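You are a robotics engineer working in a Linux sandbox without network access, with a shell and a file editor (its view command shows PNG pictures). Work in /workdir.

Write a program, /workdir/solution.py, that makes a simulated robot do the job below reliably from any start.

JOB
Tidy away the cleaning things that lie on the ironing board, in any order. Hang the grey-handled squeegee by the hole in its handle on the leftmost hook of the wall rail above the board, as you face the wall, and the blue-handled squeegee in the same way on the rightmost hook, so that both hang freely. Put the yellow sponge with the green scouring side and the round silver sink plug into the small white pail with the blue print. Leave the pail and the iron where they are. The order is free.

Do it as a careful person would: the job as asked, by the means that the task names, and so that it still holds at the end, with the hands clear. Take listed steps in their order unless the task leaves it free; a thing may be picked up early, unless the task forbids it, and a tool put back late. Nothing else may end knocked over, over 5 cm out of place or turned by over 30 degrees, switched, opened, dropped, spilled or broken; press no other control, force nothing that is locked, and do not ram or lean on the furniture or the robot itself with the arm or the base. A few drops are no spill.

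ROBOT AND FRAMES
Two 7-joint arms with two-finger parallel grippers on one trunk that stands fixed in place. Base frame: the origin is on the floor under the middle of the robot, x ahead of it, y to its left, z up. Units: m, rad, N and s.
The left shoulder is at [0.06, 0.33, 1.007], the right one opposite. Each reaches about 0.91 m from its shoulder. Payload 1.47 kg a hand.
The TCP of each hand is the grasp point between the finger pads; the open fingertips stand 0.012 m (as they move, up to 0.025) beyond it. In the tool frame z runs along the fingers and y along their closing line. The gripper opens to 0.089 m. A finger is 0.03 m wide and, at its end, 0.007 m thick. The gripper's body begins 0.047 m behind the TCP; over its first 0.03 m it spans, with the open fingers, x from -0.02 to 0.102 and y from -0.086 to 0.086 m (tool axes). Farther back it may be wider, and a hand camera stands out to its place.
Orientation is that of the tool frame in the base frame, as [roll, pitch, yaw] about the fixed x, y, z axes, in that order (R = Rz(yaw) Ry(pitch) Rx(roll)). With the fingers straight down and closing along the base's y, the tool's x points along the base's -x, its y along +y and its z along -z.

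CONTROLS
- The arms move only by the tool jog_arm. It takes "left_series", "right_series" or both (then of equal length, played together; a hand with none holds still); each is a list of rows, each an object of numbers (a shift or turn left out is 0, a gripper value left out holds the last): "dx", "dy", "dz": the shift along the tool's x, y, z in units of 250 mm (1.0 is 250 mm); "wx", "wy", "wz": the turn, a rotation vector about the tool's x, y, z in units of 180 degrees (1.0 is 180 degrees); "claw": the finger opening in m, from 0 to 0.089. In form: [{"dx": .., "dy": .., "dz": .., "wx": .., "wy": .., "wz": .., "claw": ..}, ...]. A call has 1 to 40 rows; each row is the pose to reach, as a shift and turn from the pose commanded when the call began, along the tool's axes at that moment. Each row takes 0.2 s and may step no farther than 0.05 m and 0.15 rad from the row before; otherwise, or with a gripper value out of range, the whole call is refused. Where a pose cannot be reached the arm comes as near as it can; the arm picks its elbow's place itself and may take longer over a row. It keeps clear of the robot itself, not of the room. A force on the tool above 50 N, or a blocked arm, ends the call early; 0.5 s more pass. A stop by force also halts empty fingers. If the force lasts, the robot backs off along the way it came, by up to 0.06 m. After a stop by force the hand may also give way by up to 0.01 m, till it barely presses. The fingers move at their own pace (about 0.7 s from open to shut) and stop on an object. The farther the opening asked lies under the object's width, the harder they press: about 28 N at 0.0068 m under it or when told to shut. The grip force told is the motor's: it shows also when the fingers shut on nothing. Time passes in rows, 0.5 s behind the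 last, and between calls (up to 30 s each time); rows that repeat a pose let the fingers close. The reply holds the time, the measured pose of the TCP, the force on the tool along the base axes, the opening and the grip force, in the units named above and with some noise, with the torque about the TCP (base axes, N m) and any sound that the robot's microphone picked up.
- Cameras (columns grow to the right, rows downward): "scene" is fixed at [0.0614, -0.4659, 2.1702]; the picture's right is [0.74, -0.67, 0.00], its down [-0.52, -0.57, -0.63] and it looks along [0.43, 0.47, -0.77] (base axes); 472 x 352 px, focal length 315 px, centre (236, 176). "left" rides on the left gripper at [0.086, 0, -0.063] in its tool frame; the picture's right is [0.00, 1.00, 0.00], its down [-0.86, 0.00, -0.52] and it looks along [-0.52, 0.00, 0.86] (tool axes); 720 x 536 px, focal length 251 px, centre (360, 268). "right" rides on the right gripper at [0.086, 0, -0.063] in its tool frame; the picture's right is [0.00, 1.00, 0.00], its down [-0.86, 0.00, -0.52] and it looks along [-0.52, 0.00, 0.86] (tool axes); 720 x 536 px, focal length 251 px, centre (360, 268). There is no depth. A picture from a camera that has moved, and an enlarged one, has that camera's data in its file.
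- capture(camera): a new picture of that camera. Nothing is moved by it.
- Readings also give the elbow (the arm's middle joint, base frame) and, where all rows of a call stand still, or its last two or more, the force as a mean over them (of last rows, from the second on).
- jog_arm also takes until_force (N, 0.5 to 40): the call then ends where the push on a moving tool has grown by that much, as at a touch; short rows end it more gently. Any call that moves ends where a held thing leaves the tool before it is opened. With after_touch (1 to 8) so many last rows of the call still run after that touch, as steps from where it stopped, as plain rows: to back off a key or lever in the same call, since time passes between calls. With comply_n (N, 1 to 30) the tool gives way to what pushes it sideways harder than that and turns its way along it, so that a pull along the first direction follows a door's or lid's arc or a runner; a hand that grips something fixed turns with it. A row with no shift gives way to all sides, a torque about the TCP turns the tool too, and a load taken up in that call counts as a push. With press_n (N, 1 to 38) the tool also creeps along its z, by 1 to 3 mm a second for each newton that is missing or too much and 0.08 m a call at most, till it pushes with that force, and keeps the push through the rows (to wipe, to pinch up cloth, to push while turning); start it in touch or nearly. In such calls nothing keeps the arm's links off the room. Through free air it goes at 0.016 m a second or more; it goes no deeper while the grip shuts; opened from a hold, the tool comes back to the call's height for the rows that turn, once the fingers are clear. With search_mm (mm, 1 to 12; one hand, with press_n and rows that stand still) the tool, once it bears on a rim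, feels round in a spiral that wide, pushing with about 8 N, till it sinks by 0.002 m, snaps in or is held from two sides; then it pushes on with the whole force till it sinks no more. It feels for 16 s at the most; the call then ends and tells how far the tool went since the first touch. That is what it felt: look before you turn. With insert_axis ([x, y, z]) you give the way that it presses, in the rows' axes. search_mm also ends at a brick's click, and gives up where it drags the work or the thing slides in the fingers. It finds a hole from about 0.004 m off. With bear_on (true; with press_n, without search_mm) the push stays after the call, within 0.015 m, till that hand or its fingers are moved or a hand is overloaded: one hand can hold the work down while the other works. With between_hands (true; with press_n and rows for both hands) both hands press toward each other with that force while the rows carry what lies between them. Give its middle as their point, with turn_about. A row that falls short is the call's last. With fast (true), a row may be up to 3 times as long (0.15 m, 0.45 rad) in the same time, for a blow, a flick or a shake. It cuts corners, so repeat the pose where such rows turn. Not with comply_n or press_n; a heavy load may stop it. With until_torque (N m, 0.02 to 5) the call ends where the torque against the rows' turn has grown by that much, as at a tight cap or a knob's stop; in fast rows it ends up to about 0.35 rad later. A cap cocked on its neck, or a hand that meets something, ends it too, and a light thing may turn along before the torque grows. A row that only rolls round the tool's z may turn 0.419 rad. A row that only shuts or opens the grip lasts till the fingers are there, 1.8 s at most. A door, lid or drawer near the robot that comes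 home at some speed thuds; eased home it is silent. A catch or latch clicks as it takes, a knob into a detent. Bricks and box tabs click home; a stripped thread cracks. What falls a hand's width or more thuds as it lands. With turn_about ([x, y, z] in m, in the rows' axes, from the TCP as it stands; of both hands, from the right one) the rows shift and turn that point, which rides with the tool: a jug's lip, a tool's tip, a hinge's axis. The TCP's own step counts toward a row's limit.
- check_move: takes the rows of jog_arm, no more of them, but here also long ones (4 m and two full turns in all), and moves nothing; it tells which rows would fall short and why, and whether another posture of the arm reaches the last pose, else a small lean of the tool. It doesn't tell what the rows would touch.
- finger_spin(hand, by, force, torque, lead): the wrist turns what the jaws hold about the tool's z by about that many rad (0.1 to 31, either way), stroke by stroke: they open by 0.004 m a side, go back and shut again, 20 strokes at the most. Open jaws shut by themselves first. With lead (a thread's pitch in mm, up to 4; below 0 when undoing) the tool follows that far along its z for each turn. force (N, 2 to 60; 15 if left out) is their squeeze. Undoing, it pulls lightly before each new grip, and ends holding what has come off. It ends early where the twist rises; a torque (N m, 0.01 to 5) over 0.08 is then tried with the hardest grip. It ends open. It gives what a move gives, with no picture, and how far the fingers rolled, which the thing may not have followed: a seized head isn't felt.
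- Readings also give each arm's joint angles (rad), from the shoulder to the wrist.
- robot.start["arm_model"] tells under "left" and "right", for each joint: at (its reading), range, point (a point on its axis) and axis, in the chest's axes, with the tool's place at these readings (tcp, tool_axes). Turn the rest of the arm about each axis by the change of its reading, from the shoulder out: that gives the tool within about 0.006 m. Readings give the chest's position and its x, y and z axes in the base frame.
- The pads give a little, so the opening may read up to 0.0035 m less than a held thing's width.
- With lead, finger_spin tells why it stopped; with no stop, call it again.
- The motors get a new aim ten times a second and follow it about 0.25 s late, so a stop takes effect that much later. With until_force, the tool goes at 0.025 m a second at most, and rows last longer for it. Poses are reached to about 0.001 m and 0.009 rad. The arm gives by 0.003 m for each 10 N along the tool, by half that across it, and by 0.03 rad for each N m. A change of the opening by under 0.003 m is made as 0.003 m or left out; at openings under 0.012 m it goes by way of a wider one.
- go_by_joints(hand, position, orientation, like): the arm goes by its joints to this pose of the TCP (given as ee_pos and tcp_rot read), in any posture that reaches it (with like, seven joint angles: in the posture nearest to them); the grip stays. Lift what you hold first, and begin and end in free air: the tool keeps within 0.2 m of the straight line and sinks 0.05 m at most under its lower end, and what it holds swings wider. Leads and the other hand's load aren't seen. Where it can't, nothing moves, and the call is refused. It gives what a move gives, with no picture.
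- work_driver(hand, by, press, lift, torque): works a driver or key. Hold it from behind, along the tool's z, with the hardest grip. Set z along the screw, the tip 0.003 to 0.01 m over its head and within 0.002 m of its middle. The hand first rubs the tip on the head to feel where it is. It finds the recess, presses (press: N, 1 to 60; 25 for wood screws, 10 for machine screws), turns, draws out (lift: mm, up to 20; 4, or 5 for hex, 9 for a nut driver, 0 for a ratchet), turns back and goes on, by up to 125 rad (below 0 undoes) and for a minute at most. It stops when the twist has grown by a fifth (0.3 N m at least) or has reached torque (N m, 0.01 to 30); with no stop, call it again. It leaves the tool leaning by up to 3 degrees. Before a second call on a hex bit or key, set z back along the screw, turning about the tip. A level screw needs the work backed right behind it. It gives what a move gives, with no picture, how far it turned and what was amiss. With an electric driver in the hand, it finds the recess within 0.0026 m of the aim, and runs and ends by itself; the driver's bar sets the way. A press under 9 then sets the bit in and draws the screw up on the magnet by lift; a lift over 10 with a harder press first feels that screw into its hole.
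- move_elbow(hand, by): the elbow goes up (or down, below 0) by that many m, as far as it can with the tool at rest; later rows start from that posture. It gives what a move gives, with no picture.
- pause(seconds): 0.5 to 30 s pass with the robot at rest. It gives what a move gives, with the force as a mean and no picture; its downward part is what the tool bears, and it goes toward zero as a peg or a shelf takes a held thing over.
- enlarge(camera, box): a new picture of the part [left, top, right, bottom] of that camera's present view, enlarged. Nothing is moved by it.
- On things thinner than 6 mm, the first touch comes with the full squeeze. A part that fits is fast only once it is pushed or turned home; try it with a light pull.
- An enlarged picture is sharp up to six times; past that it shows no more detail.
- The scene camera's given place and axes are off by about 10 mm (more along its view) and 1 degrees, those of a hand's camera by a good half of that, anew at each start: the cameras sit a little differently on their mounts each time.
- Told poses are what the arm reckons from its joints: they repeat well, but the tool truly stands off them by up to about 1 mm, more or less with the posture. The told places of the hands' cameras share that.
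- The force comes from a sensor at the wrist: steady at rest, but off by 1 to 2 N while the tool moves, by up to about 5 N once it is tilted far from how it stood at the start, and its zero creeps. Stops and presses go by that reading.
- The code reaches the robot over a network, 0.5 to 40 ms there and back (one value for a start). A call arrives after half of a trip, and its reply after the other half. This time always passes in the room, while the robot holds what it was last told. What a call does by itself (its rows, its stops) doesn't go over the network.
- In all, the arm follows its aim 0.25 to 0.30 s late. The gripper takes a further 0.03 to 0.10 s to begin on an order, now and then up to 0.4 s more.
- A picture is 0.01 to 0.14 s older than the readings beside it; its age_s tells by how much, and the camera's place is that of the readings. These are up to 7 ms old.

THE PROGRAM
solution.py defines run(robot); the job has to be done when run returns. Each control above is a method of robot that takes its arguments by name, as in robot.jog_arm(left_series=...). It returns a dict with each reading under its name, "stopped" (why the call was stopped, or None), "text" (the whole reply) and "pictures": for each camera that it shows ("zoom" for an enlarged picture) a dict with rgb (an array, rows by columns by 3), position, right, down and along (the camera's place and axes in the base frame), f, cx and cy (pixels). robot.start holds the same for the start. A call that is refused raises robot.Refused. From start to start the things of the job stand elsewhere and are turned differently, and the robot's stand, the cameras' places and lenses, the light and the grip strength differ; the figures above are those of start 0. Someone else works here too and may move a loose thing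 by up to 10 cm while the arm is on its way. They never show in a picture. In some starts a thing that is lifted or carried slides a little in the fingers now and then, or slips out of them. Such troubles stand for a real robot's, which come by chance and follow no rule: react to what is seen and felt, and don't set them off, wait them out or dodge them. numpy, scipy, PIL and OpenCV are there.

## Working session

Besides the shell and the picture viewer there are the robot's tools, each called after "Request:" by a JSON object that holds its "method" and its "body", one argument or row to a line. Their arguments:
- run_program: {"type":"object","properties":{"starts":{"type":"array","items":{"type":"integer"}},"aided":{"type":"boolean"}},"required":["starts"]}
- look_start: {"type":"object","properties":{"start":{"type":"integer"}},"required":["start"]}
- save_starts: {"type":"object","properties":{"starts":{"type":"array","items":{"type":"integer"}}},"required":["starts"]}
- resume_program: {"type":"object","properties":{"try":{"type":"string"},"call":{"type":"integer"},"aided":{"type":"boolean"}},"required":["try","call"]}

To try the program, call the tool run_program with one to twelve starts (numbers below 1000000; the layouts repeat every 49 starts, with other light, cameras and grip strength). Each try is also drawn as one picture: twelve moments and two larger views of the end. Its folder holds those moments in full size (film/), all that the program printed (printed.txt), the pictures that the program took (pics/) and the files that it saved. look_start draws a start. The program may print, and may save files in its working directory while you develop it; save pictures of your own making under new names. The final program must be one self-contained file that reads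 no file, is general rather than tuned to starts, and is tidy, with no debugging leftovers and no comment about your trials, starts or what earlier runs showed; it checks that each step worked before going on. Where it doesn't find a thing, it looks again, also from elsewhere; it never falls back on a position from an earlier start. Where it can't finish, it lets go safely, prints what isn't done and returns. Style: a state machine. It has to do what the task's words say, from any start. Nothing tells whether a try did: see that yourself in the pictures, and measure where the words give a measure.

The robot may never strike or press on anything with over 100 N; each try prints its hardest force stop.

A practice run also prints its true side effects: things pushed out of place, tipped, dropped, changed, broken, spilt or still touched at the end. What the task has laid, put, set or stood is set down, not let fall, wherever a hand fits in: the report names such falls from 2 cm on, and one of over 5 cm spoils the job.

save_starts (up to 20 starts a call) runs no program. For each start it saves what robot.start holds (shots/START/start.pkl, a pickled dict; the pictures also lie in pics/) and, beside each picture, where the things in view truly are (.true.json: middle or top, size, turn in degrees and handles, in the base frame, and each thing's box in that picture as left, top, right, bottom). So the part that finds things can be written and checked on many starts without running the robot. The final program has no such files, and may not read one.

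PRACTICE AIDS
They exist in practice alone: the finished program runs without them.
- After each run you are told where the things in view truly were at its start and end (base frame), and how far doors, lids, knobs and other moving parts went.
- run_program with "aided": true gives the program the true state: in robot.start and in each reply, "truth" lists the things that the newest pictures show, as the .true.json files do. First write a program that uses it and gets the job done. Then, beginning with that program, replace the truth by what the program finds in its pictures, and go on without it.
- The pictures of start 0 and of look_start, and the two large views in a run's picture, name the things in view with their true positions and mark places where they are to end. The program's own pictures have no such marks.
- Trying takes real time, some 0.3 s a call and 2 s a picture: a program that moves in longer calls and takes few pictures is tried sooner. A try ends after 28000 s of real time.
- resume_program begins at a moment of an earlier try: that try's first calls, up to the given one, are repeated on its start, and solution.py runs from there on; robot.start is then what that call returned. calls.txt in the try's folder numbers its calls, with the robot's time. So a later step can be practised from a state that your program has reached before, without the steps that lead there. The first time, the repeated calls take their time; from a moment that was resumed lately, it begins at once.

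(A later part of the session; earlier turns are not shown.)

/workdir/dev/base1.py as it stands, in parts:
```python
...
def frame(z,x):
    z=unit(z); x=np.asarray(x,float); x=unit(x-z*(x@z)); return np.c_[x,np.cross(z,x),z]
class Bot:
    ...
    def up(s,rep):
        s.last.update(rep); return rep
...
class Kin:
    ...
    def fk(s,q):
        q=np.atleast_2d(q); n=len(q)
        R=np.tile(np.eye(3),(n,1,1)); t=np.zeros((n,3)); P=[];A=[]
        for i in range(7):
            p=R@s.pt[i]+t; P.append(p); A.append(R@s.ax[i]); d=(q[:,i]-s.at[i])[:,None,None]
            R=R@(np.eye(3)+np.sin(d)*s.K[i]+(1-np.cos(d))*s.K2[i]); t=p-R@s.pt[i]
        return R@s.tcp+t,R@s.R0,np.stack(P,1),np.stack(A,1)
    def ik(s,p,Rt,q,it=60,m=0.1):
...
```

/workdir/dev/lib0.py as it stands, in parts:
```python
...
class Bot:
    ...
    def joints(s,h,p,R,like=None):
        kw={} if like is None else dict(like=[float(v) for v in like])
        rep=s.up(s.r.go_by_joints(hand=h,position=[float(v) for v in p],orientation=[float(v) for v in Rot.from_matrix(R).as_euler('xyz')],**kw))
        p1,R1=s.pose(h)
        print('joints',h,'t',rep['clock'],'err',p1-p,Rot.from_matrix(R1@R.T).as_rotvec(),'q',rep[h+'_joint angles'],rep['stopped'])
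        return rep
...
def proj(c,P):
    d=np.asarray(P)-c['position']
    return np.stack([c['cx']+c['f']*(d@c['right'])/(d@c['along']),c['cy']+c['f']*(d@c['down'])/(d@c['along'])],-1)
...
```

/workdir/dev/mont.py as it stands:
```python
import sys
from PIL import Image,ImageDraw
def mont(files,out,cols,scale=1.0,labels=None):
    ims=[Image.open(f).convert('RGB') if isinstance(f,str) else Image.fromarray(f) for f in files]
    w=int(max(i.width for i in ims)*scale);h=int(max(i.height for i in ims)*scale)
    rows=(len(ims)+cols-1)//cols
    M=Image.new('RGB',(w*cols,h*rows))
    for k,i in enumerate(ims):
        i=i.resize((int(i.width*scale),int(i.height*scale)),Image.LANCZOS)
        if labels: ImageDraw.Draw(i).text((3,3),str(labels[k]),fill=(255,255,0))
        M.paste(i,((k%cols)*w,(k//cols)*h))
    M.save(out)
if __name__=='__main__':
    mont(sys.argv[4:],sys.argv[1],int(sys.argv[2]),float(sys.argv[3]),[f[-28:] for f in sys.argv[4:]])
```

View /workdir/view/a.png

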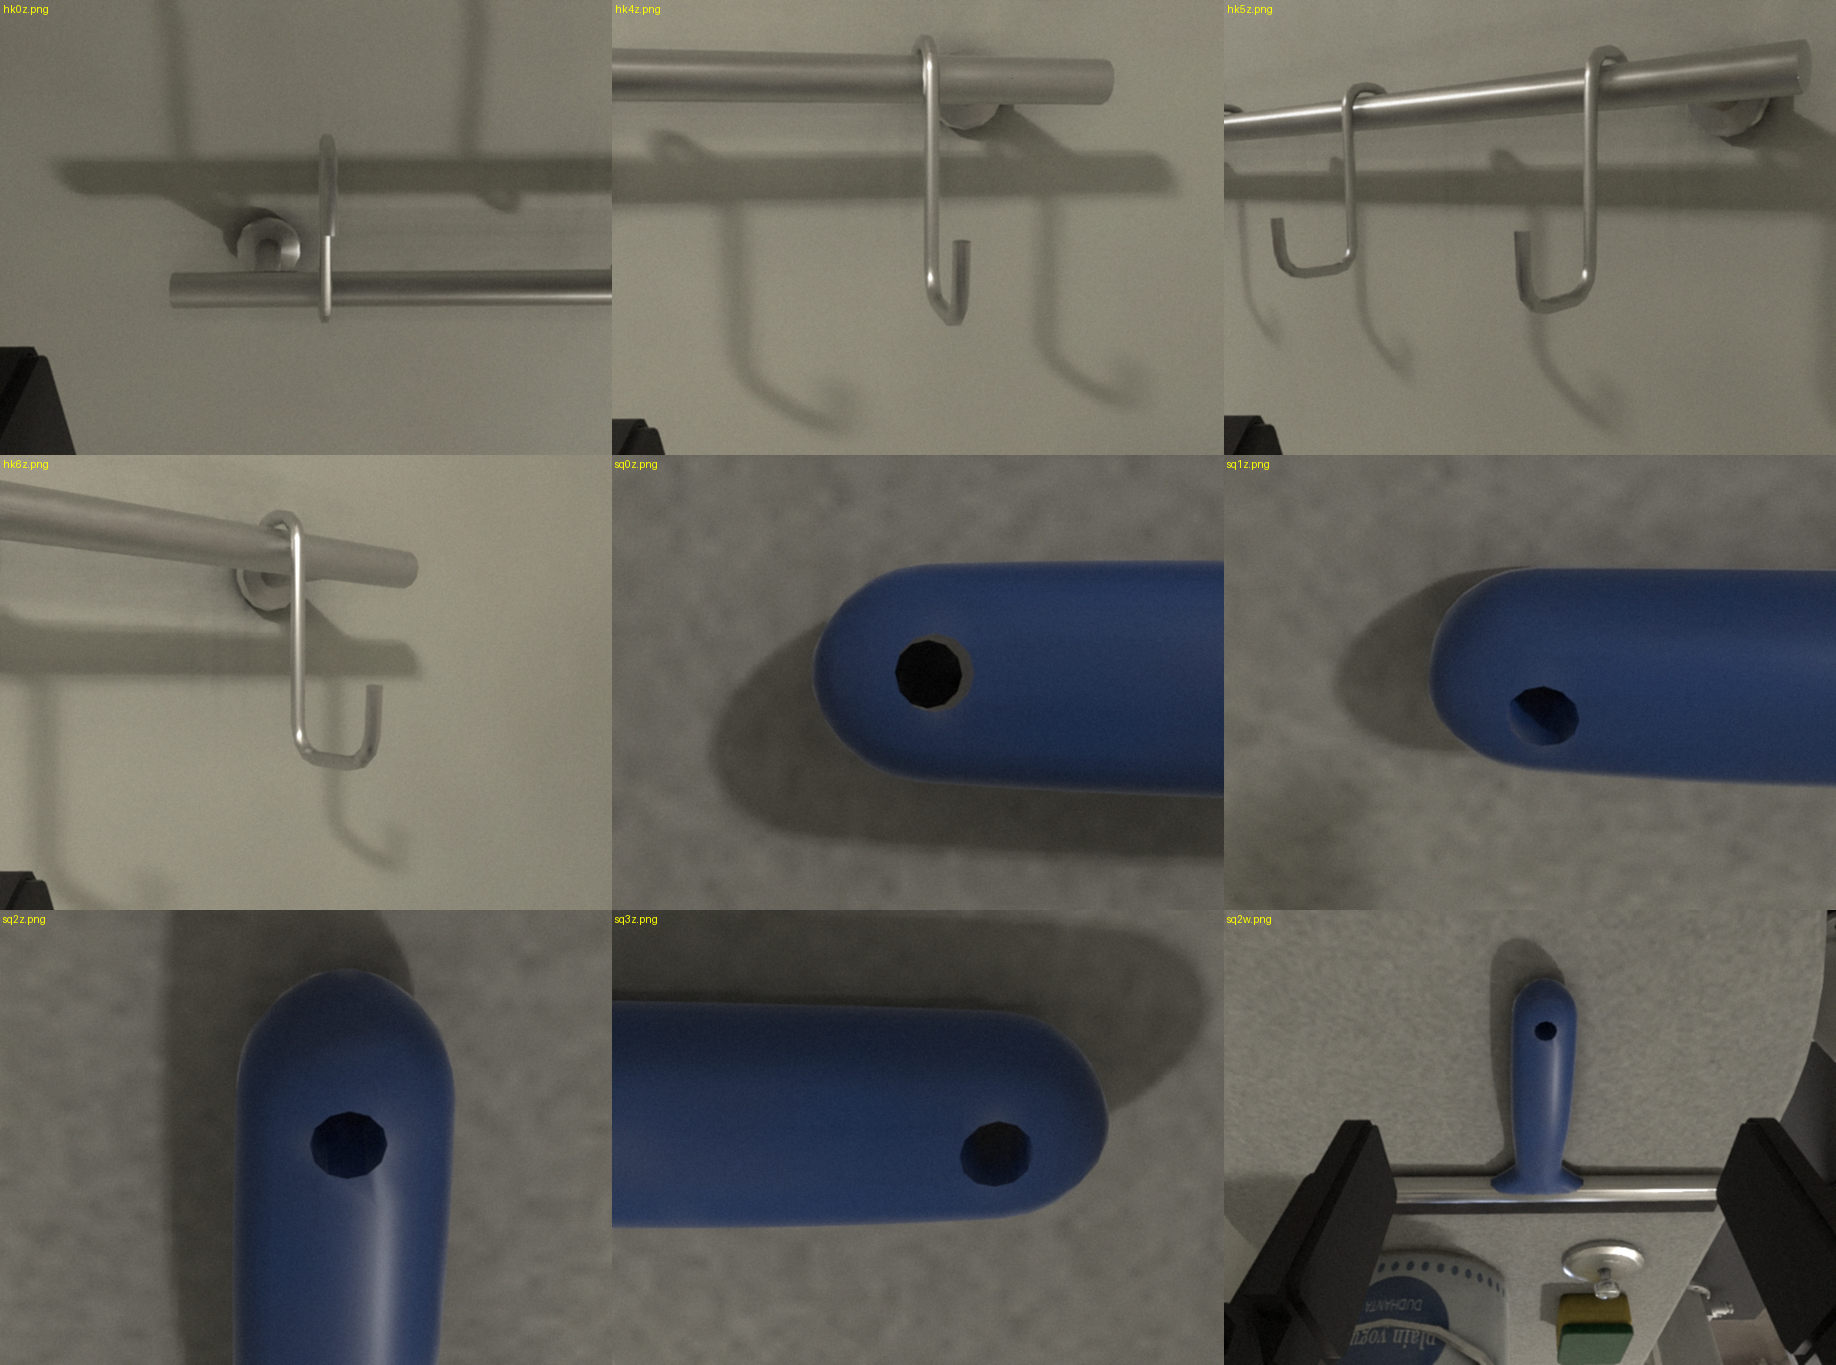

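```bash
cd /workdir; cat > dev/hkprof.py <<'E'
import sys;sys.path.insert(0,'dev')
from lib0 import *
import cv2
from mont import mont
D='runs/006_start39/'
ims=[]
def rect(c,o,ex,ey,n,res):
    g=np.mgrid[0:n[1],0:n[0]]
    P=o+(g[1][...,None]*ex+g[0][...,None]*ey)*res
    u=proj(c,P).astype(np.float32)-0.5
    return cv2.remap(c['rgb'],u[...,0],u[...,1],cv2.INTER_CUBIC)
for n,y in(('hk5z',-0.3),('hk5z',-0.2),('hk6z',-0.3)):
    c=pickle.load(open(D+n+'.pkl','rb'))['pic']
    im=rect(c,np.array([0.555,y,1.64]),np.array([1,0,0]),np.array([0,0,-1]),(600,700),0.00016667)
    im=np.clip((im.astype(float)-60)*2,0,255).astype(np.uint8)
    for i in range(0,600,60):
        for j in range(0,700,60): cv2.circle(im,(i,j),2,(255,0,0),-1)
    ims.append(im)
c=pickle.load(open(D+'sq0z.pkl','rb'))['pic']
ims.append(np.clip(cv2.resize(c['rgb'][160:360,280:480],None,fx=3,fy=3,interpolation=cv2.INTER_CUBIC)*2.2,0,255).astype(np.uint8))
c=pickle.load(open(D+'sq1z.pkl','rb'))['pic']
ims.append(np.clip(cv2.resize(c['rgb'][200:400,280:480],None,fx=3,fy=3,interpolation=cv2.INTER_CUBIC)*2.2,0,255).astype(np.uint8))
c=pickle.load(open(D+'sq1w.pkl','rb'))['pic']
ims.append(np.clip(c['rgb'][:,60:660]*1.6,0,255).astype(np.uint8))
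mont(ims,'view/a.png',3,1)
E
python3 dev/hkprof.py
```

```text
(no output)
```

View /workdir/view/a.png

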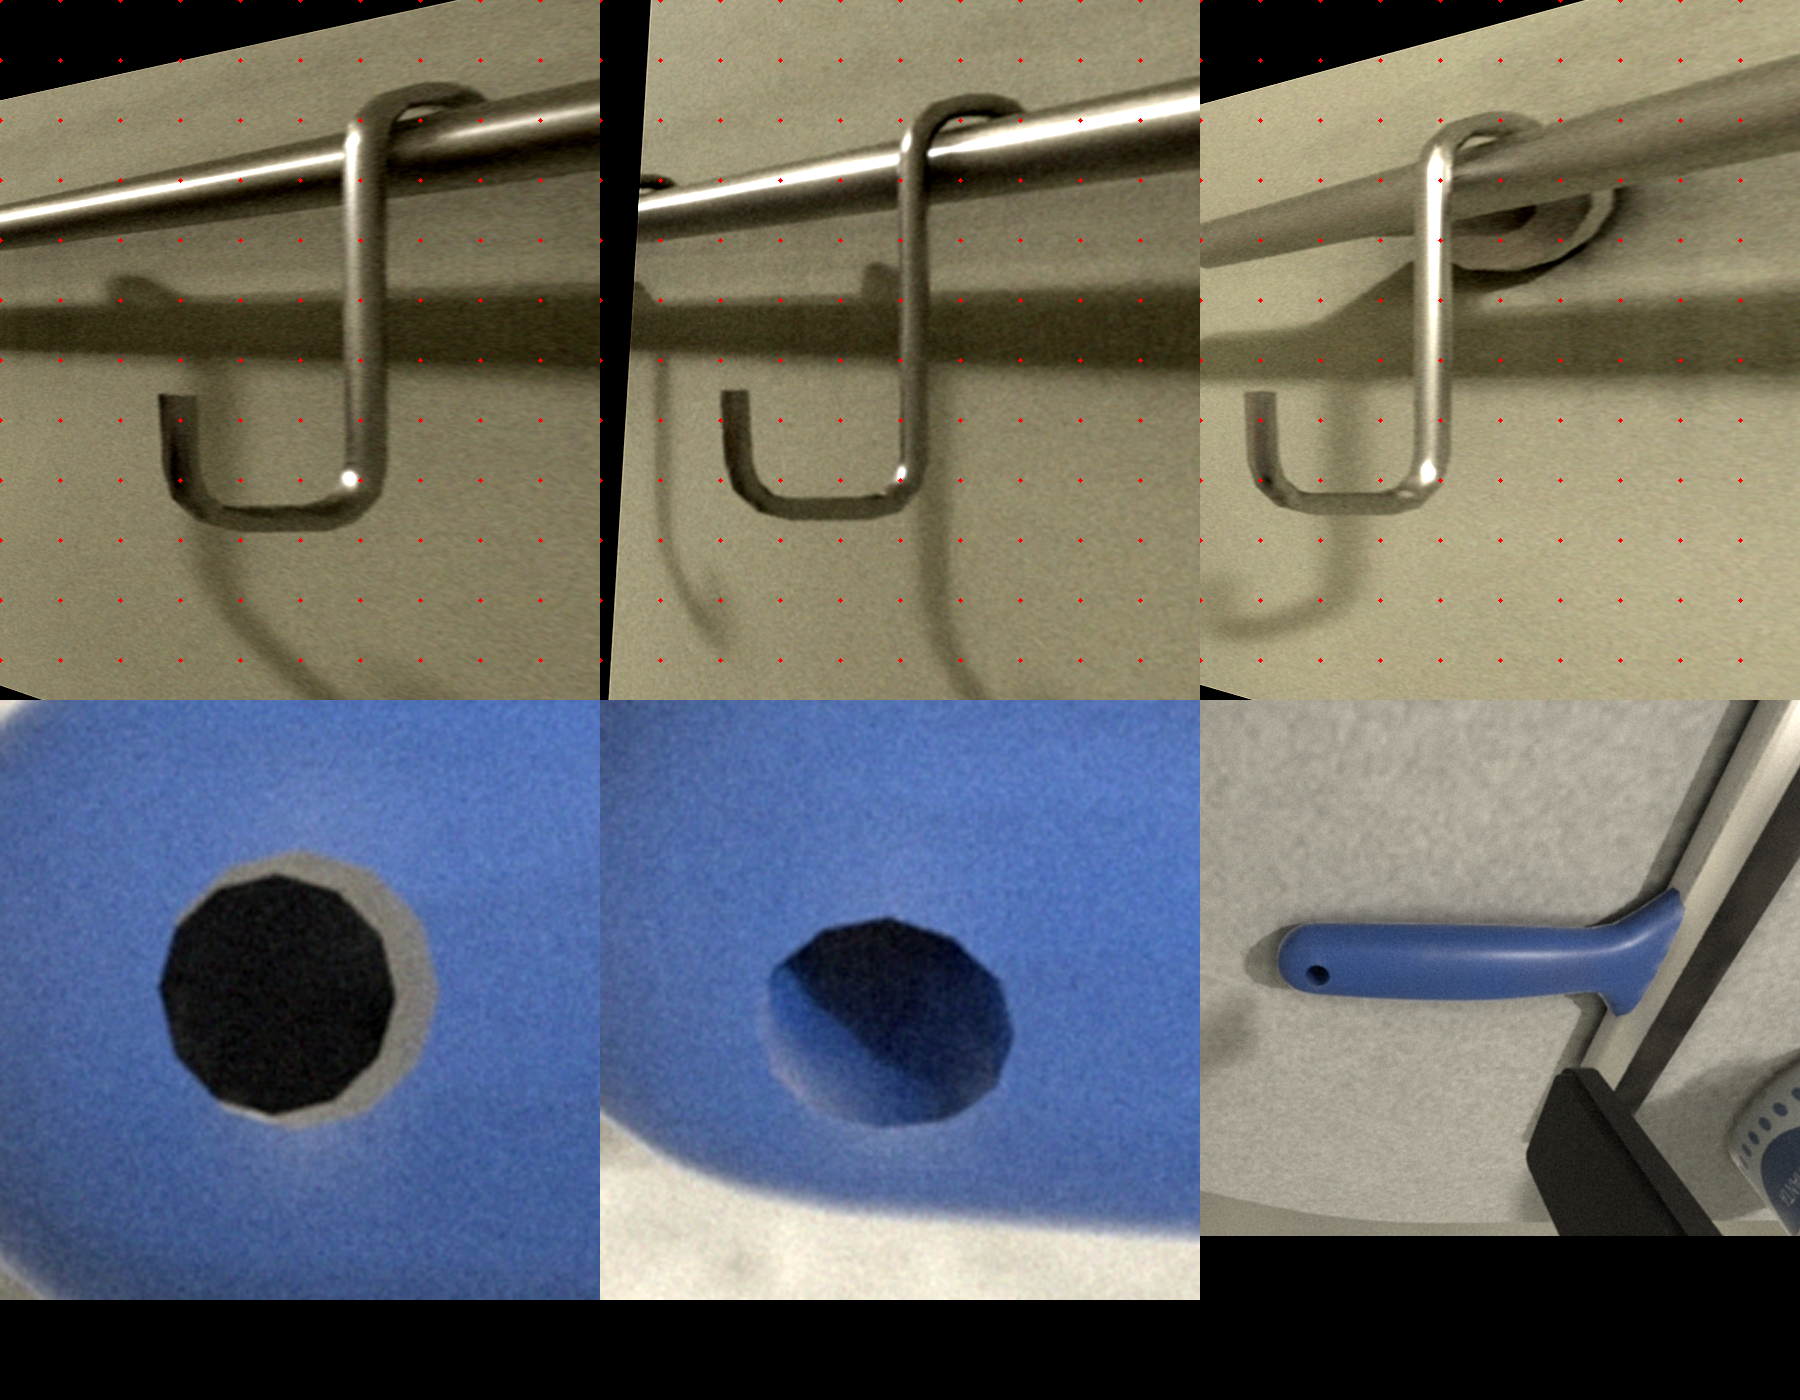

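```bash
cd /workdir; cat > dev/cal0.py <<'E'
import sys;sys.path.insert(0,'dev')
from lib0 import *
import cv2,time
from scipy.optimize import least_squares
from mont import mont
D='runs/006_start39/'
def load(n):
    d=pickle.load(open(D+n+'.pkl','rb')); c=dict(d['pic']); c['R']=np.c_[c['right'],c['down'],c['along']]; c['pose']=d['pose']; return c
def fixed(c,x):
    o=dict(c); R=c['R']@Rot.from_rotvec(x[3:6]).as_matrix(); o['position']=c['position']+c['R']@x[:3]; o['right'],o['down'],o['along']=R.T; o['f']=c['f']*(1+x[7]); return o
def rect(c,o,n,res,z):
    g=np.mgrid[0:n,0:n]; P=np.stack([o[0]+g[0]*res,o[1]+g[1]*res,np.full((n,n),z)],-1)
    u=proj(c,P).astype(np.float32)-0.5
    im=cv2.remap(cv2.cvtColor(c['rgb'],cv2.COLOR_RGB2GRAY).astype(np.float32),u[...,0],u[...,1],cv2.INTER_CUBIC,borderValue=0)
    l=np.log(np.maximum(im,0)+5); return np.clip(cv2.GaussianBlur(l,(0,0),0.8)-cv2.GaussianBlur(l,(0,0),3),-0.03,0.03)
def onplane(c,u,z):
    d=c['along']+np.outer((u[:,0]-c['cx'])/c['f'],c['right'])+np.outer((u[:,1]-c['cy'])/c['f'],c['down'])
    return c['position']+d*((z-c['position'][2])/d[:,2])[:,None]
if __name__=='__main__':
  for suf in('','w'):
    V=[load(f'sq{i}{suf}') for i in range(4)]
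    x=np.r_[np.zeros(6),0.879,0]; o=np.array([0.15,-0.55]);res=0.001;n=320
    for it,S in enumerate((25,6,3)):
        C=[fixed(c,x) for c in V]; I=[rect(c,o,n,res,x[6]) for c in C]; M=[]
        for a in range(4):
            for b in range(a):
                for i in range(S+16,n-S-16,20):
                    for j in range(S+16,n-S-16,20):
                        T=I[a][i-16:i+16,j-16:j+16]
                        if T.std()<1e-4 or (np.abs(T)>0.0299).mean()>0.05: continue
                        r=cv2.matchTemplate(I[b][i-16-S:i+16+S,j-16-S:j+16+S],T,cv2.TM_CCOEFF_NORMED)
                        k=np.unravel_index(r.argmax(),r.shape)
                        if r[k]<0.5 or min(k)==0 or max(k)==2*S: continue
                        s=[(r[k[0]-1,k[1]]-r[k[0]+1,k[1]])/2/(r[k[0]-1,k[1]]+r[k[0]+1,k[1]]-2*r[k]),(r[k[0],k[1]-1]-r[k[0],k[1]+1])/2/(r[k[0],k[1]-1]+r[k[0],k[1]+1]-2*r[k])]
                        Pa=np.r_[o+np.array([i,j])*res,x[6]]; Pb=Pa+np.r_[(np.array(k)-S+s)*res,0]
                        M.append((a,b,*proj(C[a],Pa),*proj(C[b],Pb),r[k]))
        M=np.array(M)
        def f(x):
            C=[fixed(c,x) for c in V]; out=[]
            for a in range(4):
                for b in range(a):
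                    m=M[(M[:,0]==a)&(M[:,1]==b)]
                    out.append((onplane(C[a],m[:,2:4],x[6])-onplane(C[b],m[:,4:6],x[6]))[:,:2].ravel()*1000)
            return np.concatenate(out)
        r=least_squares(f,x,loss='cauchy',f_scale=0.5,x_scale=0.01); x=r.x
        print(suf,len(M),np.median(M[:,6]),x,np.median(np.abs(r.fun)),np.percentile(np.abs(r.fun),90))
    if suf=='': mont([(np.repeat(i[...,None],3,2)*4000+128).astype(np.uint8) for i in I],'view/a.png',4,1.4)
E
python3 dev/cal0.py
```

```text
 56 0.704038143157959 [-0.0066  0.0012  0.0157 -0.005   0.0083 -0.0038  0.8799 -0.0087] 0.10780004581723013 0.2981916610454438
 89 0.7309849262237549 [-0.0063  0.0007  0.0143 -0.0069  0.0067 -0.0011  0.8797 -0.0046] 0.11918563210960853 0.2566197989813279
 101 0.7092729806900024 [-0.0061  0.0005  0.0163 -0.0082  0.0061  0.0004  0.8799 -0.0005] 0.13506970930995954 0.3349826498285913
w 22 0.8047775328159332 [-0.0057  0.0007  0.0125 -0.0056  0.0019  0.0103  0.8794  0.0104] 0.07236880461369832 2.345280828813285
w 15 0.838280439376831 [-0.0062  0.0007  0.0091 -0.0061  0.0038  0.0068  0.8791  0.0045] 0.05932669450403605 0.09906839428228678
w 21 0.8433512449264526 [-0.006   0.0007  0.0088 -0.006   0.0033  0.0064  0.879   0.0004] 0.04964688847297616 0.1137914737656176
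```

```bash
cd /workdir; cat > dev/nulltest.py <<'E'
import sys;sys.path.insert(0,'dev')
from base1 import *
st=pickle.load(open('shots/0/start.pkl','rb')); k=Kin(st,'left')
pairs=[([1.52,-0.894,-0.571,1.693,-0.541,2.182,-2.334],[1.859,-0.984,-1.388,1.649,-0.688,2.162,-2.587]),
([1.628, -1.009, -0.937, 1.831, -0.665, 2.133, -2.567],[1.508, -0.885, -0.579, 1.686, -0.536, 2.176, -2.349]),
([1.508, -0.885, -0.579, 1.686, -0.536, 2.176, -2.349],[1.553, -0.782, -0.098, 1.641, -1.182, 1.471, -2.367]),
([1.553, -0.782, -0.098, 1.641, -1.182, 1.471, -2.367],[1.717, -0.098, -1.023, 0.801, -0.702, 1.319, -2.724])]
for a,b in pairs:
    p0,R0,_,_=k.fk(a);p1,R1,_,_=k.fk(b);q=np.array([a]);w=Rot.from_matrix(R0[0].T@R1[0]).as_rotvec()
    for t in np.linspace(0,1,30):
        q,ok=k.ik(p0[0]+(p1[0]-p0[0])*t,R0[0]@Rot.from_rotvec(w*t).as_matrix(),q,5,0)
    print(q[0],q[0]-b,k.fk(q)[2][0,3]-k.fk(b)[2][0,3])
E
python3 dev/nulltest.py
```

```text
[ 1.8634 -1.0007 -1.3774  1.6468 -0.6974  2.1724 -2.5751] [ 0.0044 -0.0167  0.0106 -0.0022 -0.0094  0.0104  0.0119] [ 0.0016  0.0019 -0.0036]
[ 1.5108 -0.8864 -0.579   1.6857 -0.5372  2.1773 -2.347 ] [ 0.0028 -0.0014  0.     -0.0003 -0.0012  0.0013  0.002 ] [ 0.0005  0.0003 -0.0003]
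[ 1.5478 -0.7817 -0.0974  1.6413 -1.1784  1.4678 -2.3681] [-0.0052  0.0003  0.0006  0.0003  0.0036 -0.0032 -0.0011] [-0.0009 -0.0001  0.0001]
[ 1.7575 -0.1062 -1.0429  0.8013 -0.7244  1.3245 -2.7177] [ 0.0405 -0.0082 -0.0199  0.0003 -0.0224  0.0055  0.0063] [ 0.0009  0.0013 -0.0001]
```

```bash
cd /workdir; cat dev/base1.py > solution.py; cat >> solution.py <<'E'
def nullmove(k,q,s):
    p,R,_,_=k.fk(q); q=np.array([q]); prev=None
    for i in range(int(abs(s)/0.05)):
        t,_,P,A=k.fk(q); J=np.concatenate([np.cross(A,t[:,None]-P),A],2)[0].T; n=np.linalg.svd(J)[2][-1]
        n=n*np.sign(n@prev if prev is not None else n[0]*s); prev=n
        q,_=k.ik(p[0],R[0],q+0.05*n,4,0)
    return q[0]
def run(robot):
    b=Bot(robot); K={h:Kin(robot.start,h) for h in('left','right')}; h='right'; k=K[h]
    for s in (-0.2,-0.4,0.6,-1.0,-1.0,2.0):
        q0=np.array(b.last[h+'_joint angles']); q=nullmove(k,q0,s); p,R,_,_=k.fk(q)
        try: rep=b.up(robot.go_by_joints(hand=h,position=p[0].tolist(),orientation=Rot.from_matrix(R[0]).as_euler('xyz').tolist(),like=q.tolist()))
        except robot.Refused as e: print(e); continue
        print(s,rep['clock'],'want',q.round(2),'got-want',(np.array(rep[h+'_joint angles'])-q).round(2))
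    print(rep['text'][:300])
    for by in(0.03,-0.06,-0.06):
        rep=b.up(robot.move_elbow(hand=h,by=by)); print(rep['clock'],rep[h+'_elbow'],rep[h+'_joint angles'],rep[h+'_ee_pos'])
    r=robot.check_move(right_series=[dict(dx=-3.0)]); print(r)
E
```

```text
(no output)
```

Request:
{"method": "run_program", "body": {
  "starts": [22]
}}

```text
start 22: the program ran to its end; ended at 12 s after 10 calls; force stops 0; side effects: none; picture: runs/007_start22/film.png
truly, at the start (base frame, m): plug middle [0.263, -0.083, 0.893], turned -8.0 degrees; yogurt pail middle [0.483, 0.05, 0.937], turned -90.0 degrees; squeegee middle [0.415, 0.358, 0.892], turned -141.0 degrees; left laundry hook rail hook top [0.79, 0.2, 1.555], turned -90.0 degrees; squeegee middle [0.413, -0.18, 0.892], turned -90.0 degrees; right laundry hook rail hook top [0.79, -0.3, 1.555], turned -90.0 degrees; sponge middle [0.292, 0.057, 0.895], turned -173.0 degrees; iron heat dial middle [0.428, 0.579, 0.939], turned to 0.0 degrees (shut 0.0, open 270.0); pail handle middle [0.436, 0.05, 0.949], turned to -0.0 degrees (shut 0.0, open 200.0); iron middle [0.413, 0.579, 0.936], turned 0.0 degrees
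truly, at the end (base frame, m): plug middle [0.263, -0.083, 0.893], turned -8.0 degrees; yogurt pail middle [0.483, 0.05, 0.937], turned -90.0 degrees; squeegee middle [0.415, 0.358, 0.892], turned -141.0 degrees; left laundry hook rail hook top [0.79, 0.2, 1.555], turned -90.0 degrees; squeegee middle [0.413, -0.18, 0.892], turned -90.0 degrees; right laundry hook rail hook top [0.79, -0.3, 1.555], turned -90.0 degrees; sponge middle [0.292, 0.057, 0.895], turned -173.0 degrees; iron heat dial middle [0.428, 0.579, 0.939], turned to 0.0 degrees (shut 0.0, open 270.0); pail handle middle [0.436, 0.05, 0.949], turned to -0.0 degrees (shut 0.0, open 200.0); iron middle [0.413, 0.579, 0.936], turned 0.0 degrees
truly, parts that move: iron heat dial turns from 0 (shut) to 270 (open) degrees: 0 at the start, 0 to 0 on the way, 0 at the end; pail handle turns from 0 (shut) to 200 (open) degrees: -0 at the start, -0 to -0 on the way, -0 at the end
-0.2 0.9 want [ 0.9  -0.65 -0.45  1.74 -0.29  1.99 -2.72] got-want [-0.  0.  0.  0.  0. -0. -0.]
-0.4 2.0 want [ 0.58 -0.58 -0.31  1.75 -0.18  1.95 -2.89] got-want [ 0.01 -0.   -0.01 -0.   -0.    0.    0.01]
0.6 3.2 want [ 1.02 -0.69 -0.49  1.73 -0.34  2.02 -2.66] got-want [-0.01  0.    0.   -0.    0.   -0.   -0.01]
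-1.0 4.8 want [ 0.23 -0.54 -0.13  1.75 -0.07  1.93 -3.04] got-want [-0.  0. -0. -0.  0.  0. -0.]
-1.0 5.7 want [ 0.14 -0.53 -0.08  1.75 -0.04  1.93 -3.05] got-want [ 0.01 -0.   -0.01  0.   -0.   -0.    0.  ]
2.0 8.1 want [ 1.65 -0.96 -0.56  1.68 -0.59  2.25 -2.21] got-want [-0.04  0.02 -0.    0.01  0.02 -0.02 -0.03]
clock: 8.1
left_ee_pos: [0.3272, 0.3305, 1.2297]
left_tcp_rot: [-3.14, 0.002, -3.14]
left_ft_force: [0.4, 0.2, 0.1]
left_ft_torque: [-0.03, 0.06, 0.0]
left_finger_gap: 0.0888
left_finger_force: 0.0
left_joint angles: [1.52, -0.895, -0.571, 1.693, -0.541, 2.183, -2.335]
left_elbow: [0.0781, 0.532, 1.
9.2 [0.0423, -0.511, 1.2429] [1.316, -0.803, -0.557, 1.712, -0.456, 2.101, -2.449] [0.3268, -0.3304, 1.2296]
10.4 [0.1628, -0.5448, 1.185] [1.908, -1.082, -0.513, 1.644, -0.693, 2.389, -2.012] [0.3273, -0.3301, 1.23]
11.7 [0.2749, -0.488, 1.139] [2.45, -1.281, -0.288, 1.545, -0.812, 2.751, -1.52] [0.3273, -0.3299, 1.2298]
{'stopped': None, 'text': 'right hand would fall short: row 1 (row 1: the arm is stretched; short by 0.496 m and 0.0 rad; no clear posture reaches the last pose from here)', 'right hand would fall short': 'row 1 (row 1: the arm is stretched; short by 0.496 m and 0.0 rad; no clear posture reaches the last pose from here)', 'pictures': {}}
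```

```bash
cd /workdir; mkdir -p parts; cat > parts/p1_geometry.py <<'E'
import itertools

import cv2
import numpy as np
from scipy.optimize import least_squares
from scipy.spatial.transform import Rotation

X, Y, Z = np.eye(3)
HANDS = ("left", "right")


class Trouble(Exception):
    """A step did not work; the state machine decides what comes next."""


# ---------------------------------------------------------------- geometry

def unit(v):
    v = np.asarray(v, float)
    return v / np.linalg.norm(v, axis=-1, keepdims=True)


def heading(angle):
    return np.array([np.cos(angle), np.sin(angle), 0.0])


def pose(position=(0, 0, 0), axes=None):
    t = np.eye(4)
    t[:3, 3] = position
    if axes is not None:
        t[:3, :3] = axes
    return t


def turn(vector):
    return pose(axes=Rotation.from_rotvec(vector).as_matrix())


def twist(six):
    """The pose with this shift (first three numbers) and rotation vector (last three)."""
    return pose(six[:3]) @ turn(six[3:6])


def untwist(t):
    return np.r_[t[:3, 3], Rotation.from_matrix(t[:3, :3]).as_rotvec()]


def inverse(t):
    return pose(-t[:3, :3].T @ t[:3, 3], t[:3, :3].T)


def apply(t, points):
    return np.asarray(points, float) @ t[:3, :3].T + t[:3, 3]


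def axes_from(z, x):
    """Axes with this z, and with x as near to the given x as it can be."""
    z = unit(z)
    x = unit(x - z * np.dot(x, z))
    return np.c_[x, np.cross(z, x), z]


def between(a, b, step, angle_step):
    """Poses from a (left out) to b, no farther apart than the steps."""
    six = untwist(inverse(a) @ b)
    count = int(max(1, np.ceil(np.linalg.norm(six[:3]) / step), np.ceil(np.linalg.norm(six[3:]) / angle_step)))
    return [a @ twist(six * k / count) for k in range(1, count + 1)]


def chain(a, b, radius, count):
    """Balls (x, y, z, radius) in a row from a to b."""
    return np.c_[np.linspace(a, b, count), np.full(count, radius)]


def moved_balls(t, balls):
    return np.c_[apply(t, balls[:, :3]), balls[:, 3]]


class Box:
    def __init__(self, frame, low, high):
        self.to_box = inverse(frame @ pose(np.add(low, high) / 2))
        self.half = np.subtract(high, low) / 2

    def distance(self, points):
        d = np.abs(apply(self.to_box, points)) - self.half
        return np.linalg.norm(np.maximum(d, 0), axis=-1) + np.minimum(d.max(-1), 0)


class Column:
    """An upright cylinder that reaches down to the floor."""

    def __init__(self, centre, radius, top):
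        self.centre, self.radius, self.top = np.array(centre[:2]), radius, top

    def distance(self, points):
        out = np.linalg.norm(points[..., :2] - self.centre, axis=-1) - self.radius
        up = points[..., 2] - self.top
        return np.hypot(np.maximum(out, 0), np.maximum(up, 0)) + np.minimum(np.maximum(out, up), 0)


class Balls:
    def __init__(self, balls):
        self.centres, self.radii = balls[:, :3], balls[:, 3]

    def distance(self, points):
        square = (points ** 2).sum(-1)[..., None] - 2 * points @ self.centres.T + (self.centres ** 2).sum(-1)
        return (np.sqrt(np.maximum(square, 0)) - self.radii).min(-1)
E
cat > parts/p2_arm.py <<'E'


# ---------------------------------------------------------------- the arms' shape and kinematics

# Balls that cover the left arm's links with all joints at zero, from the shoulder. The right arm is its mirror image.
LINK_BALLS = [
    (1, chain([0, -0.085, 0], [0, -0.085, 0.11], 0.056, 3)),
    (1, chain([0, -0.035, 0.14], [0, 0, 0.17], 0.056, 2)),
    (2, chain([0.025, -0.02, 0.23], [0.0525, -0.045, 0.293], 0.055, 2)),
    (3, chain([0.0525, 0.02, 0.293], [0.0525, 0.085, 0.293], 0.054, 2)),
    (3, chain([0.02, 0.078, 0.335], [-0.012, 0.065, 0.375], 0.054, 2)),
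    (3, chain([-0.025, 0, 0.37], [-0.025, 0, 0.46], 0.054, 3)),
    (4, chain([-0.025, 0.03, 0.51], [-0.025, 0.065, 0.555], 0.042, 2)),
    (4, chain([-0.025, 0.07, 0.595], [-0.025, 0.07, 0.6355], 0.044, 2)),
    (5, chain([-0.025, -0.02, 0.6355], [-0.025, 0.02, 0.6355], 0.047, 2)),
    (5, chain([-0.063, 0, 0.625], [-0.101, 0, 0.61], 0.051, 2)),
    (5, chain([-0.101, 0, 0.66], [-0.101, 0, 0.715], 0.044, 2)),
]
LINK_MARGIN = 0.025
JOINT_WEIGHTS = np.array([1.4, 1.4, 1.1, 1.0, 0.7, 0.7, 0.35])
OPEN = 0.089
ROBOT_BODY = [Column([0.06, 0.33], 0.07, 0.98), Column([0.06, -0.33], 0.07, 0.98), Column([-0.12, 0], 0.035, 1.55),
              Box(np.eye(4), [-0.2, -0.1, 1.49], [0.04, 0.1, 1.66])]


def finger_reach(gap):
    """How far the fingertips stand beyond the TCP at this opening."""
    return float(np.interp(gap, [0, 0.02, 0.04, 0.06, 0.075, OPEN], [0.025, 0.025, 0.0238, 0.0208, 0.017, 0.012]))


def hand_balls(gap):
    """Balls that cover the gripper and its camera, in the tool frame."""
    half, tip = gap / 2, finger_reach(gap)
    knuckle = np.array([0, np.interp(gap, [0, 0.06, OPEN], [0.043, 0.066, 0.074]), -0.044 - 0.3 * gap])
    side = np.vstack([
        chain([-0.009, half + 0.003, tip - 0.008], [0.009, half + 0.003, tip - 0.008], 0.008, 2),
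        chain([0, half + 0.005, tip - 0.025], [0, half + 0.008, tip - 0.044], 0.014, 2),
        chain(knuckle / 2 + [0, half / 2 + 0.004, tip / 2 - 0.022], knuckle, 0.013, 2),
        chain([0, 0.024, -0.078], [0, 0.012, -0.125], 0.038, 2)])
    return np.vstack([side, side * [1, -1, 1, 1],
                      [[-0.04, 0, -0.105, 0.028], [0.058, 0, -0.11, 0.014], [0.094, 0, -0.078, 0.026]]])


class Kinematics:
    """Forward and inverse kinematics of one arm, for many postures at once."""

    def __init__(self, start, hand):
        model = start["arm_model"][hand]
        chest = pose(start["chest position"], np.array(start["chest axes"]).T)
        self.rest = np.array(model["at"])
        self.limits = np.array(model["range"])
        self.points = apply(chest, model["point"])
        self.axes = unit(model["axis"]) @ chest[:3, :3].T
        tool_axes = np.array(model["tool_axes"])
        self.tool = chest @ pose(model["tcp"], axes_from(tool_axes[2], tool_axes[0]))
        self.shoulder = self.points[0]
        self.cross = [np.cross(np.eye(3), axis) for axis in self.axes]
        upright = self.links(np.zeros((1, 7)))[0]
        mirror = [1, 1 if hand == "left" else -1, 1, 1]
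        self.balls = [(link, moved_balls(inverse(upright[link]) @ pose(self.shoulder), balls * mirror))
                      for link, balls in LINK_BALLS]
        self.ball_link = np.concatenate([np.full(len(balls), link) for link, balls in self.balls])
        self.ball_radius = np.concatenate([balls[:, 3] for _, balls in self.balls])

    def links(self, q):
        """How each link has moved from where it stands at the model's readings."""
        out = np.zeros((len(q), 7, 4, 4))
        step, total = np.tile(np.eye(4), (len(q), 1, 1)), np.eye(4)
        for i, k in enumerate(self.cross):
            angle = (q[:, i] - self.rest[i])[:, None, None]
            step[:, :3, :3] = np.eye(3) + np.sin(angle) * k + (1 - np.cos(angle)) * (k @ k)
            step[:, :3, 3] = self.points[i] - step[:, :3, :3] @ self.points[i]
            out[:, i] = total = total @ step
        return out

    def tool_pose(self, q):
        return self.links(np.atleast_2d(q))[:, 6] @ self.tool

    def solve(self, targets, q, rounds, margin):
        """Least joint motion from each posture to its target; also tells which ones got there."""
        for left in range(rounds, -1, -1):
            links = self.links(q)
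            tool = links[:, 6] @ self.tool
            spin = np.cross(tool[:, :3, :3], targets[..., :3, :3], axis=-2).sum(-1) / 2
            error = np.c_[targets[..., :3, 3] - tool[:, :3, 3], 0.3 * spin]
            miss = np.linalg.norm(error, axis=1)
            if not left or miss.max() < 2e-4:
                break
            axes = np.einsum("nijk,ik->nij", links[:, :, :3, :3], self.axes)
            points = np.einsum("nijk,ik->nij", links[:, :, :3, :3], self.points) + links[:, :, :3, 3]
            jacobian = np.concatenate([np.cross(axes, tool[:, None, :3, 3] - points), 0.3 * axes], 2)
            square = jacobian.transpose(0, 2, 1) @ jacobian + 2e-4 * np.eye(6)
            step = (jacobian @ np.linalg.solve(square, error[..., None]))[..., 0]
            step /= np.maximum(1, np.abs(step).max(1) / 0.5)[:, None]
            q = np.clip(q + step, self.limits[:, 0] + margin, self.limits[:, 1] - margin)
        aligned = (tool[:, :3, :3] * targets[..., :3, :3]).sum((1, 2)) > 2
        return q, (miss < 1e-3) & aligned

    def link_points(self, links):
        return np.concatenate([balls[:, :3] @ links[:, link, :3, :3].transpose(0, 2, 1) + links[:, link, None, :3, 3]
                               for link, balls in self.balls], 1)

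    def body(self, q, tool_balls):
        """All the balls of the arm, the hand and its load in one posture."""
        links = self.links(np.atleast_2d(q))
        return np.vstack([np.c_[self.link_points(links)[0], self.ball_radius],
                          moved_balls(links[0, 6] @ self.tool, tool_balls)])

    def clearance(self, q, tool_balls, obstacles):
        """The room that is left round arm, hand and load in each posture."""
        links = self.links(q)
        tool = links[:, 6] @ self.tool
        arm = self.link_points(links)
        hand = tool_balls[:, :3] @ tool[:, :3, :3].transpose(0, 2, 1) + tool[:, None, :3, 3]
        points = np.concatenate([arm, hand], 1)
        radius = np.r_[self.ball_radius + LINK_MARGIN, tool_balls[:, 3]]
        room = np.full(len(q), 1.0)
        for obstacle in obstacles:
            room = np.minimum(room, (obstacle.distance(points) - radius).min(1))
        outer = np.r_[self.ball_link >= 3, np.ones(len(tool_balls), bool)]
        for part in ROBOT_BODY:
            room = np.minimum(room, (part.distance(points[:, outer]) - radius[outer]).min(1))
        for near, far in ((self.ball_link <= 3, np.r_[self.ball_link < 0, np.ones(len(tool_balls), bool)]),
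                          (self.ball_link <= 1, np.r_[self.ball_link >= 4, np.zeros(len(tool_balls), bool)])):
            a, b = arm[:, near], points[:, far]
            square = (a ** 2).sum(-1)[:, :, None] - 2 * a @ b.transpose(0, 2, 1) + (b ** 2).sum(-1)[:, None]
            gaps = np.sqrt(np.maximum(square, 0)) - self.ball_radius[near, None] - radius[far]
            room = np.minimum(room, gaps.min((1, 2)) - 0.01)
        return room

    def slack(self, q):
        """How far each posture is from the joints' ends and from a stretched elbow."""
        ends = np.minimum(q - self.limits[:, 0], self.limits[:, 1] - q).min(-1)
        return np.minimum(ends, STRETCHED - q[..., 3])


STRETCHED = 2.74
E
python3 - <<'E'
import pickle,time
exec(open('/workdir/parts/p1_geometry.py').read()+open('/workdir/parts/p2_arm.py').read())
np.set_printoptions(precision=3,suppress=True,linewidth=200)
st=pickle.load(open('/workdir/shots/0/start.pkl','rb'));k=Kinematics(st,'left')
q=np.zeros((9,7));q[:,3]=np.linspace(-0.05,3.15,9);L=k.links(q);print(np.c_[q[:,3],np.linalg.norm(np.einsum('nij,j->ni',L[:,5,:3,:3],k.points[5])+L[:,5,:3,3]-k.shoulder,axis=1)].T)
rng=np.random.default_rng(0);q=rng.uniform(*k.limits.T,(500,7));T=pose([0.45,0.2,1.0],axes_from(-Z,-X))
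t=time.time();q,ok=k.solve(T,q,30,0.1);print(ok.mean(),time.time()-t)
t=time.time();c=k.clearance(q,hand_balls(0.089),[Box(np.eye(4),[0,0,0],[1,1,.88])]*6);print(time.time()-t,k.clearance(k.rest[None],hand_balls(0.089),[]))
E
```

```text
[[-0.05   0.35   0.75   1.15   1.55   1.95   2.35   2.75   3.15 ]
 [ 0.633  0.649  0.639  0.604  0.545  0.465  0.367  0.255  0.137]]
0.276 0.08972024917602539
0.02758955955505371 [0.092]
```

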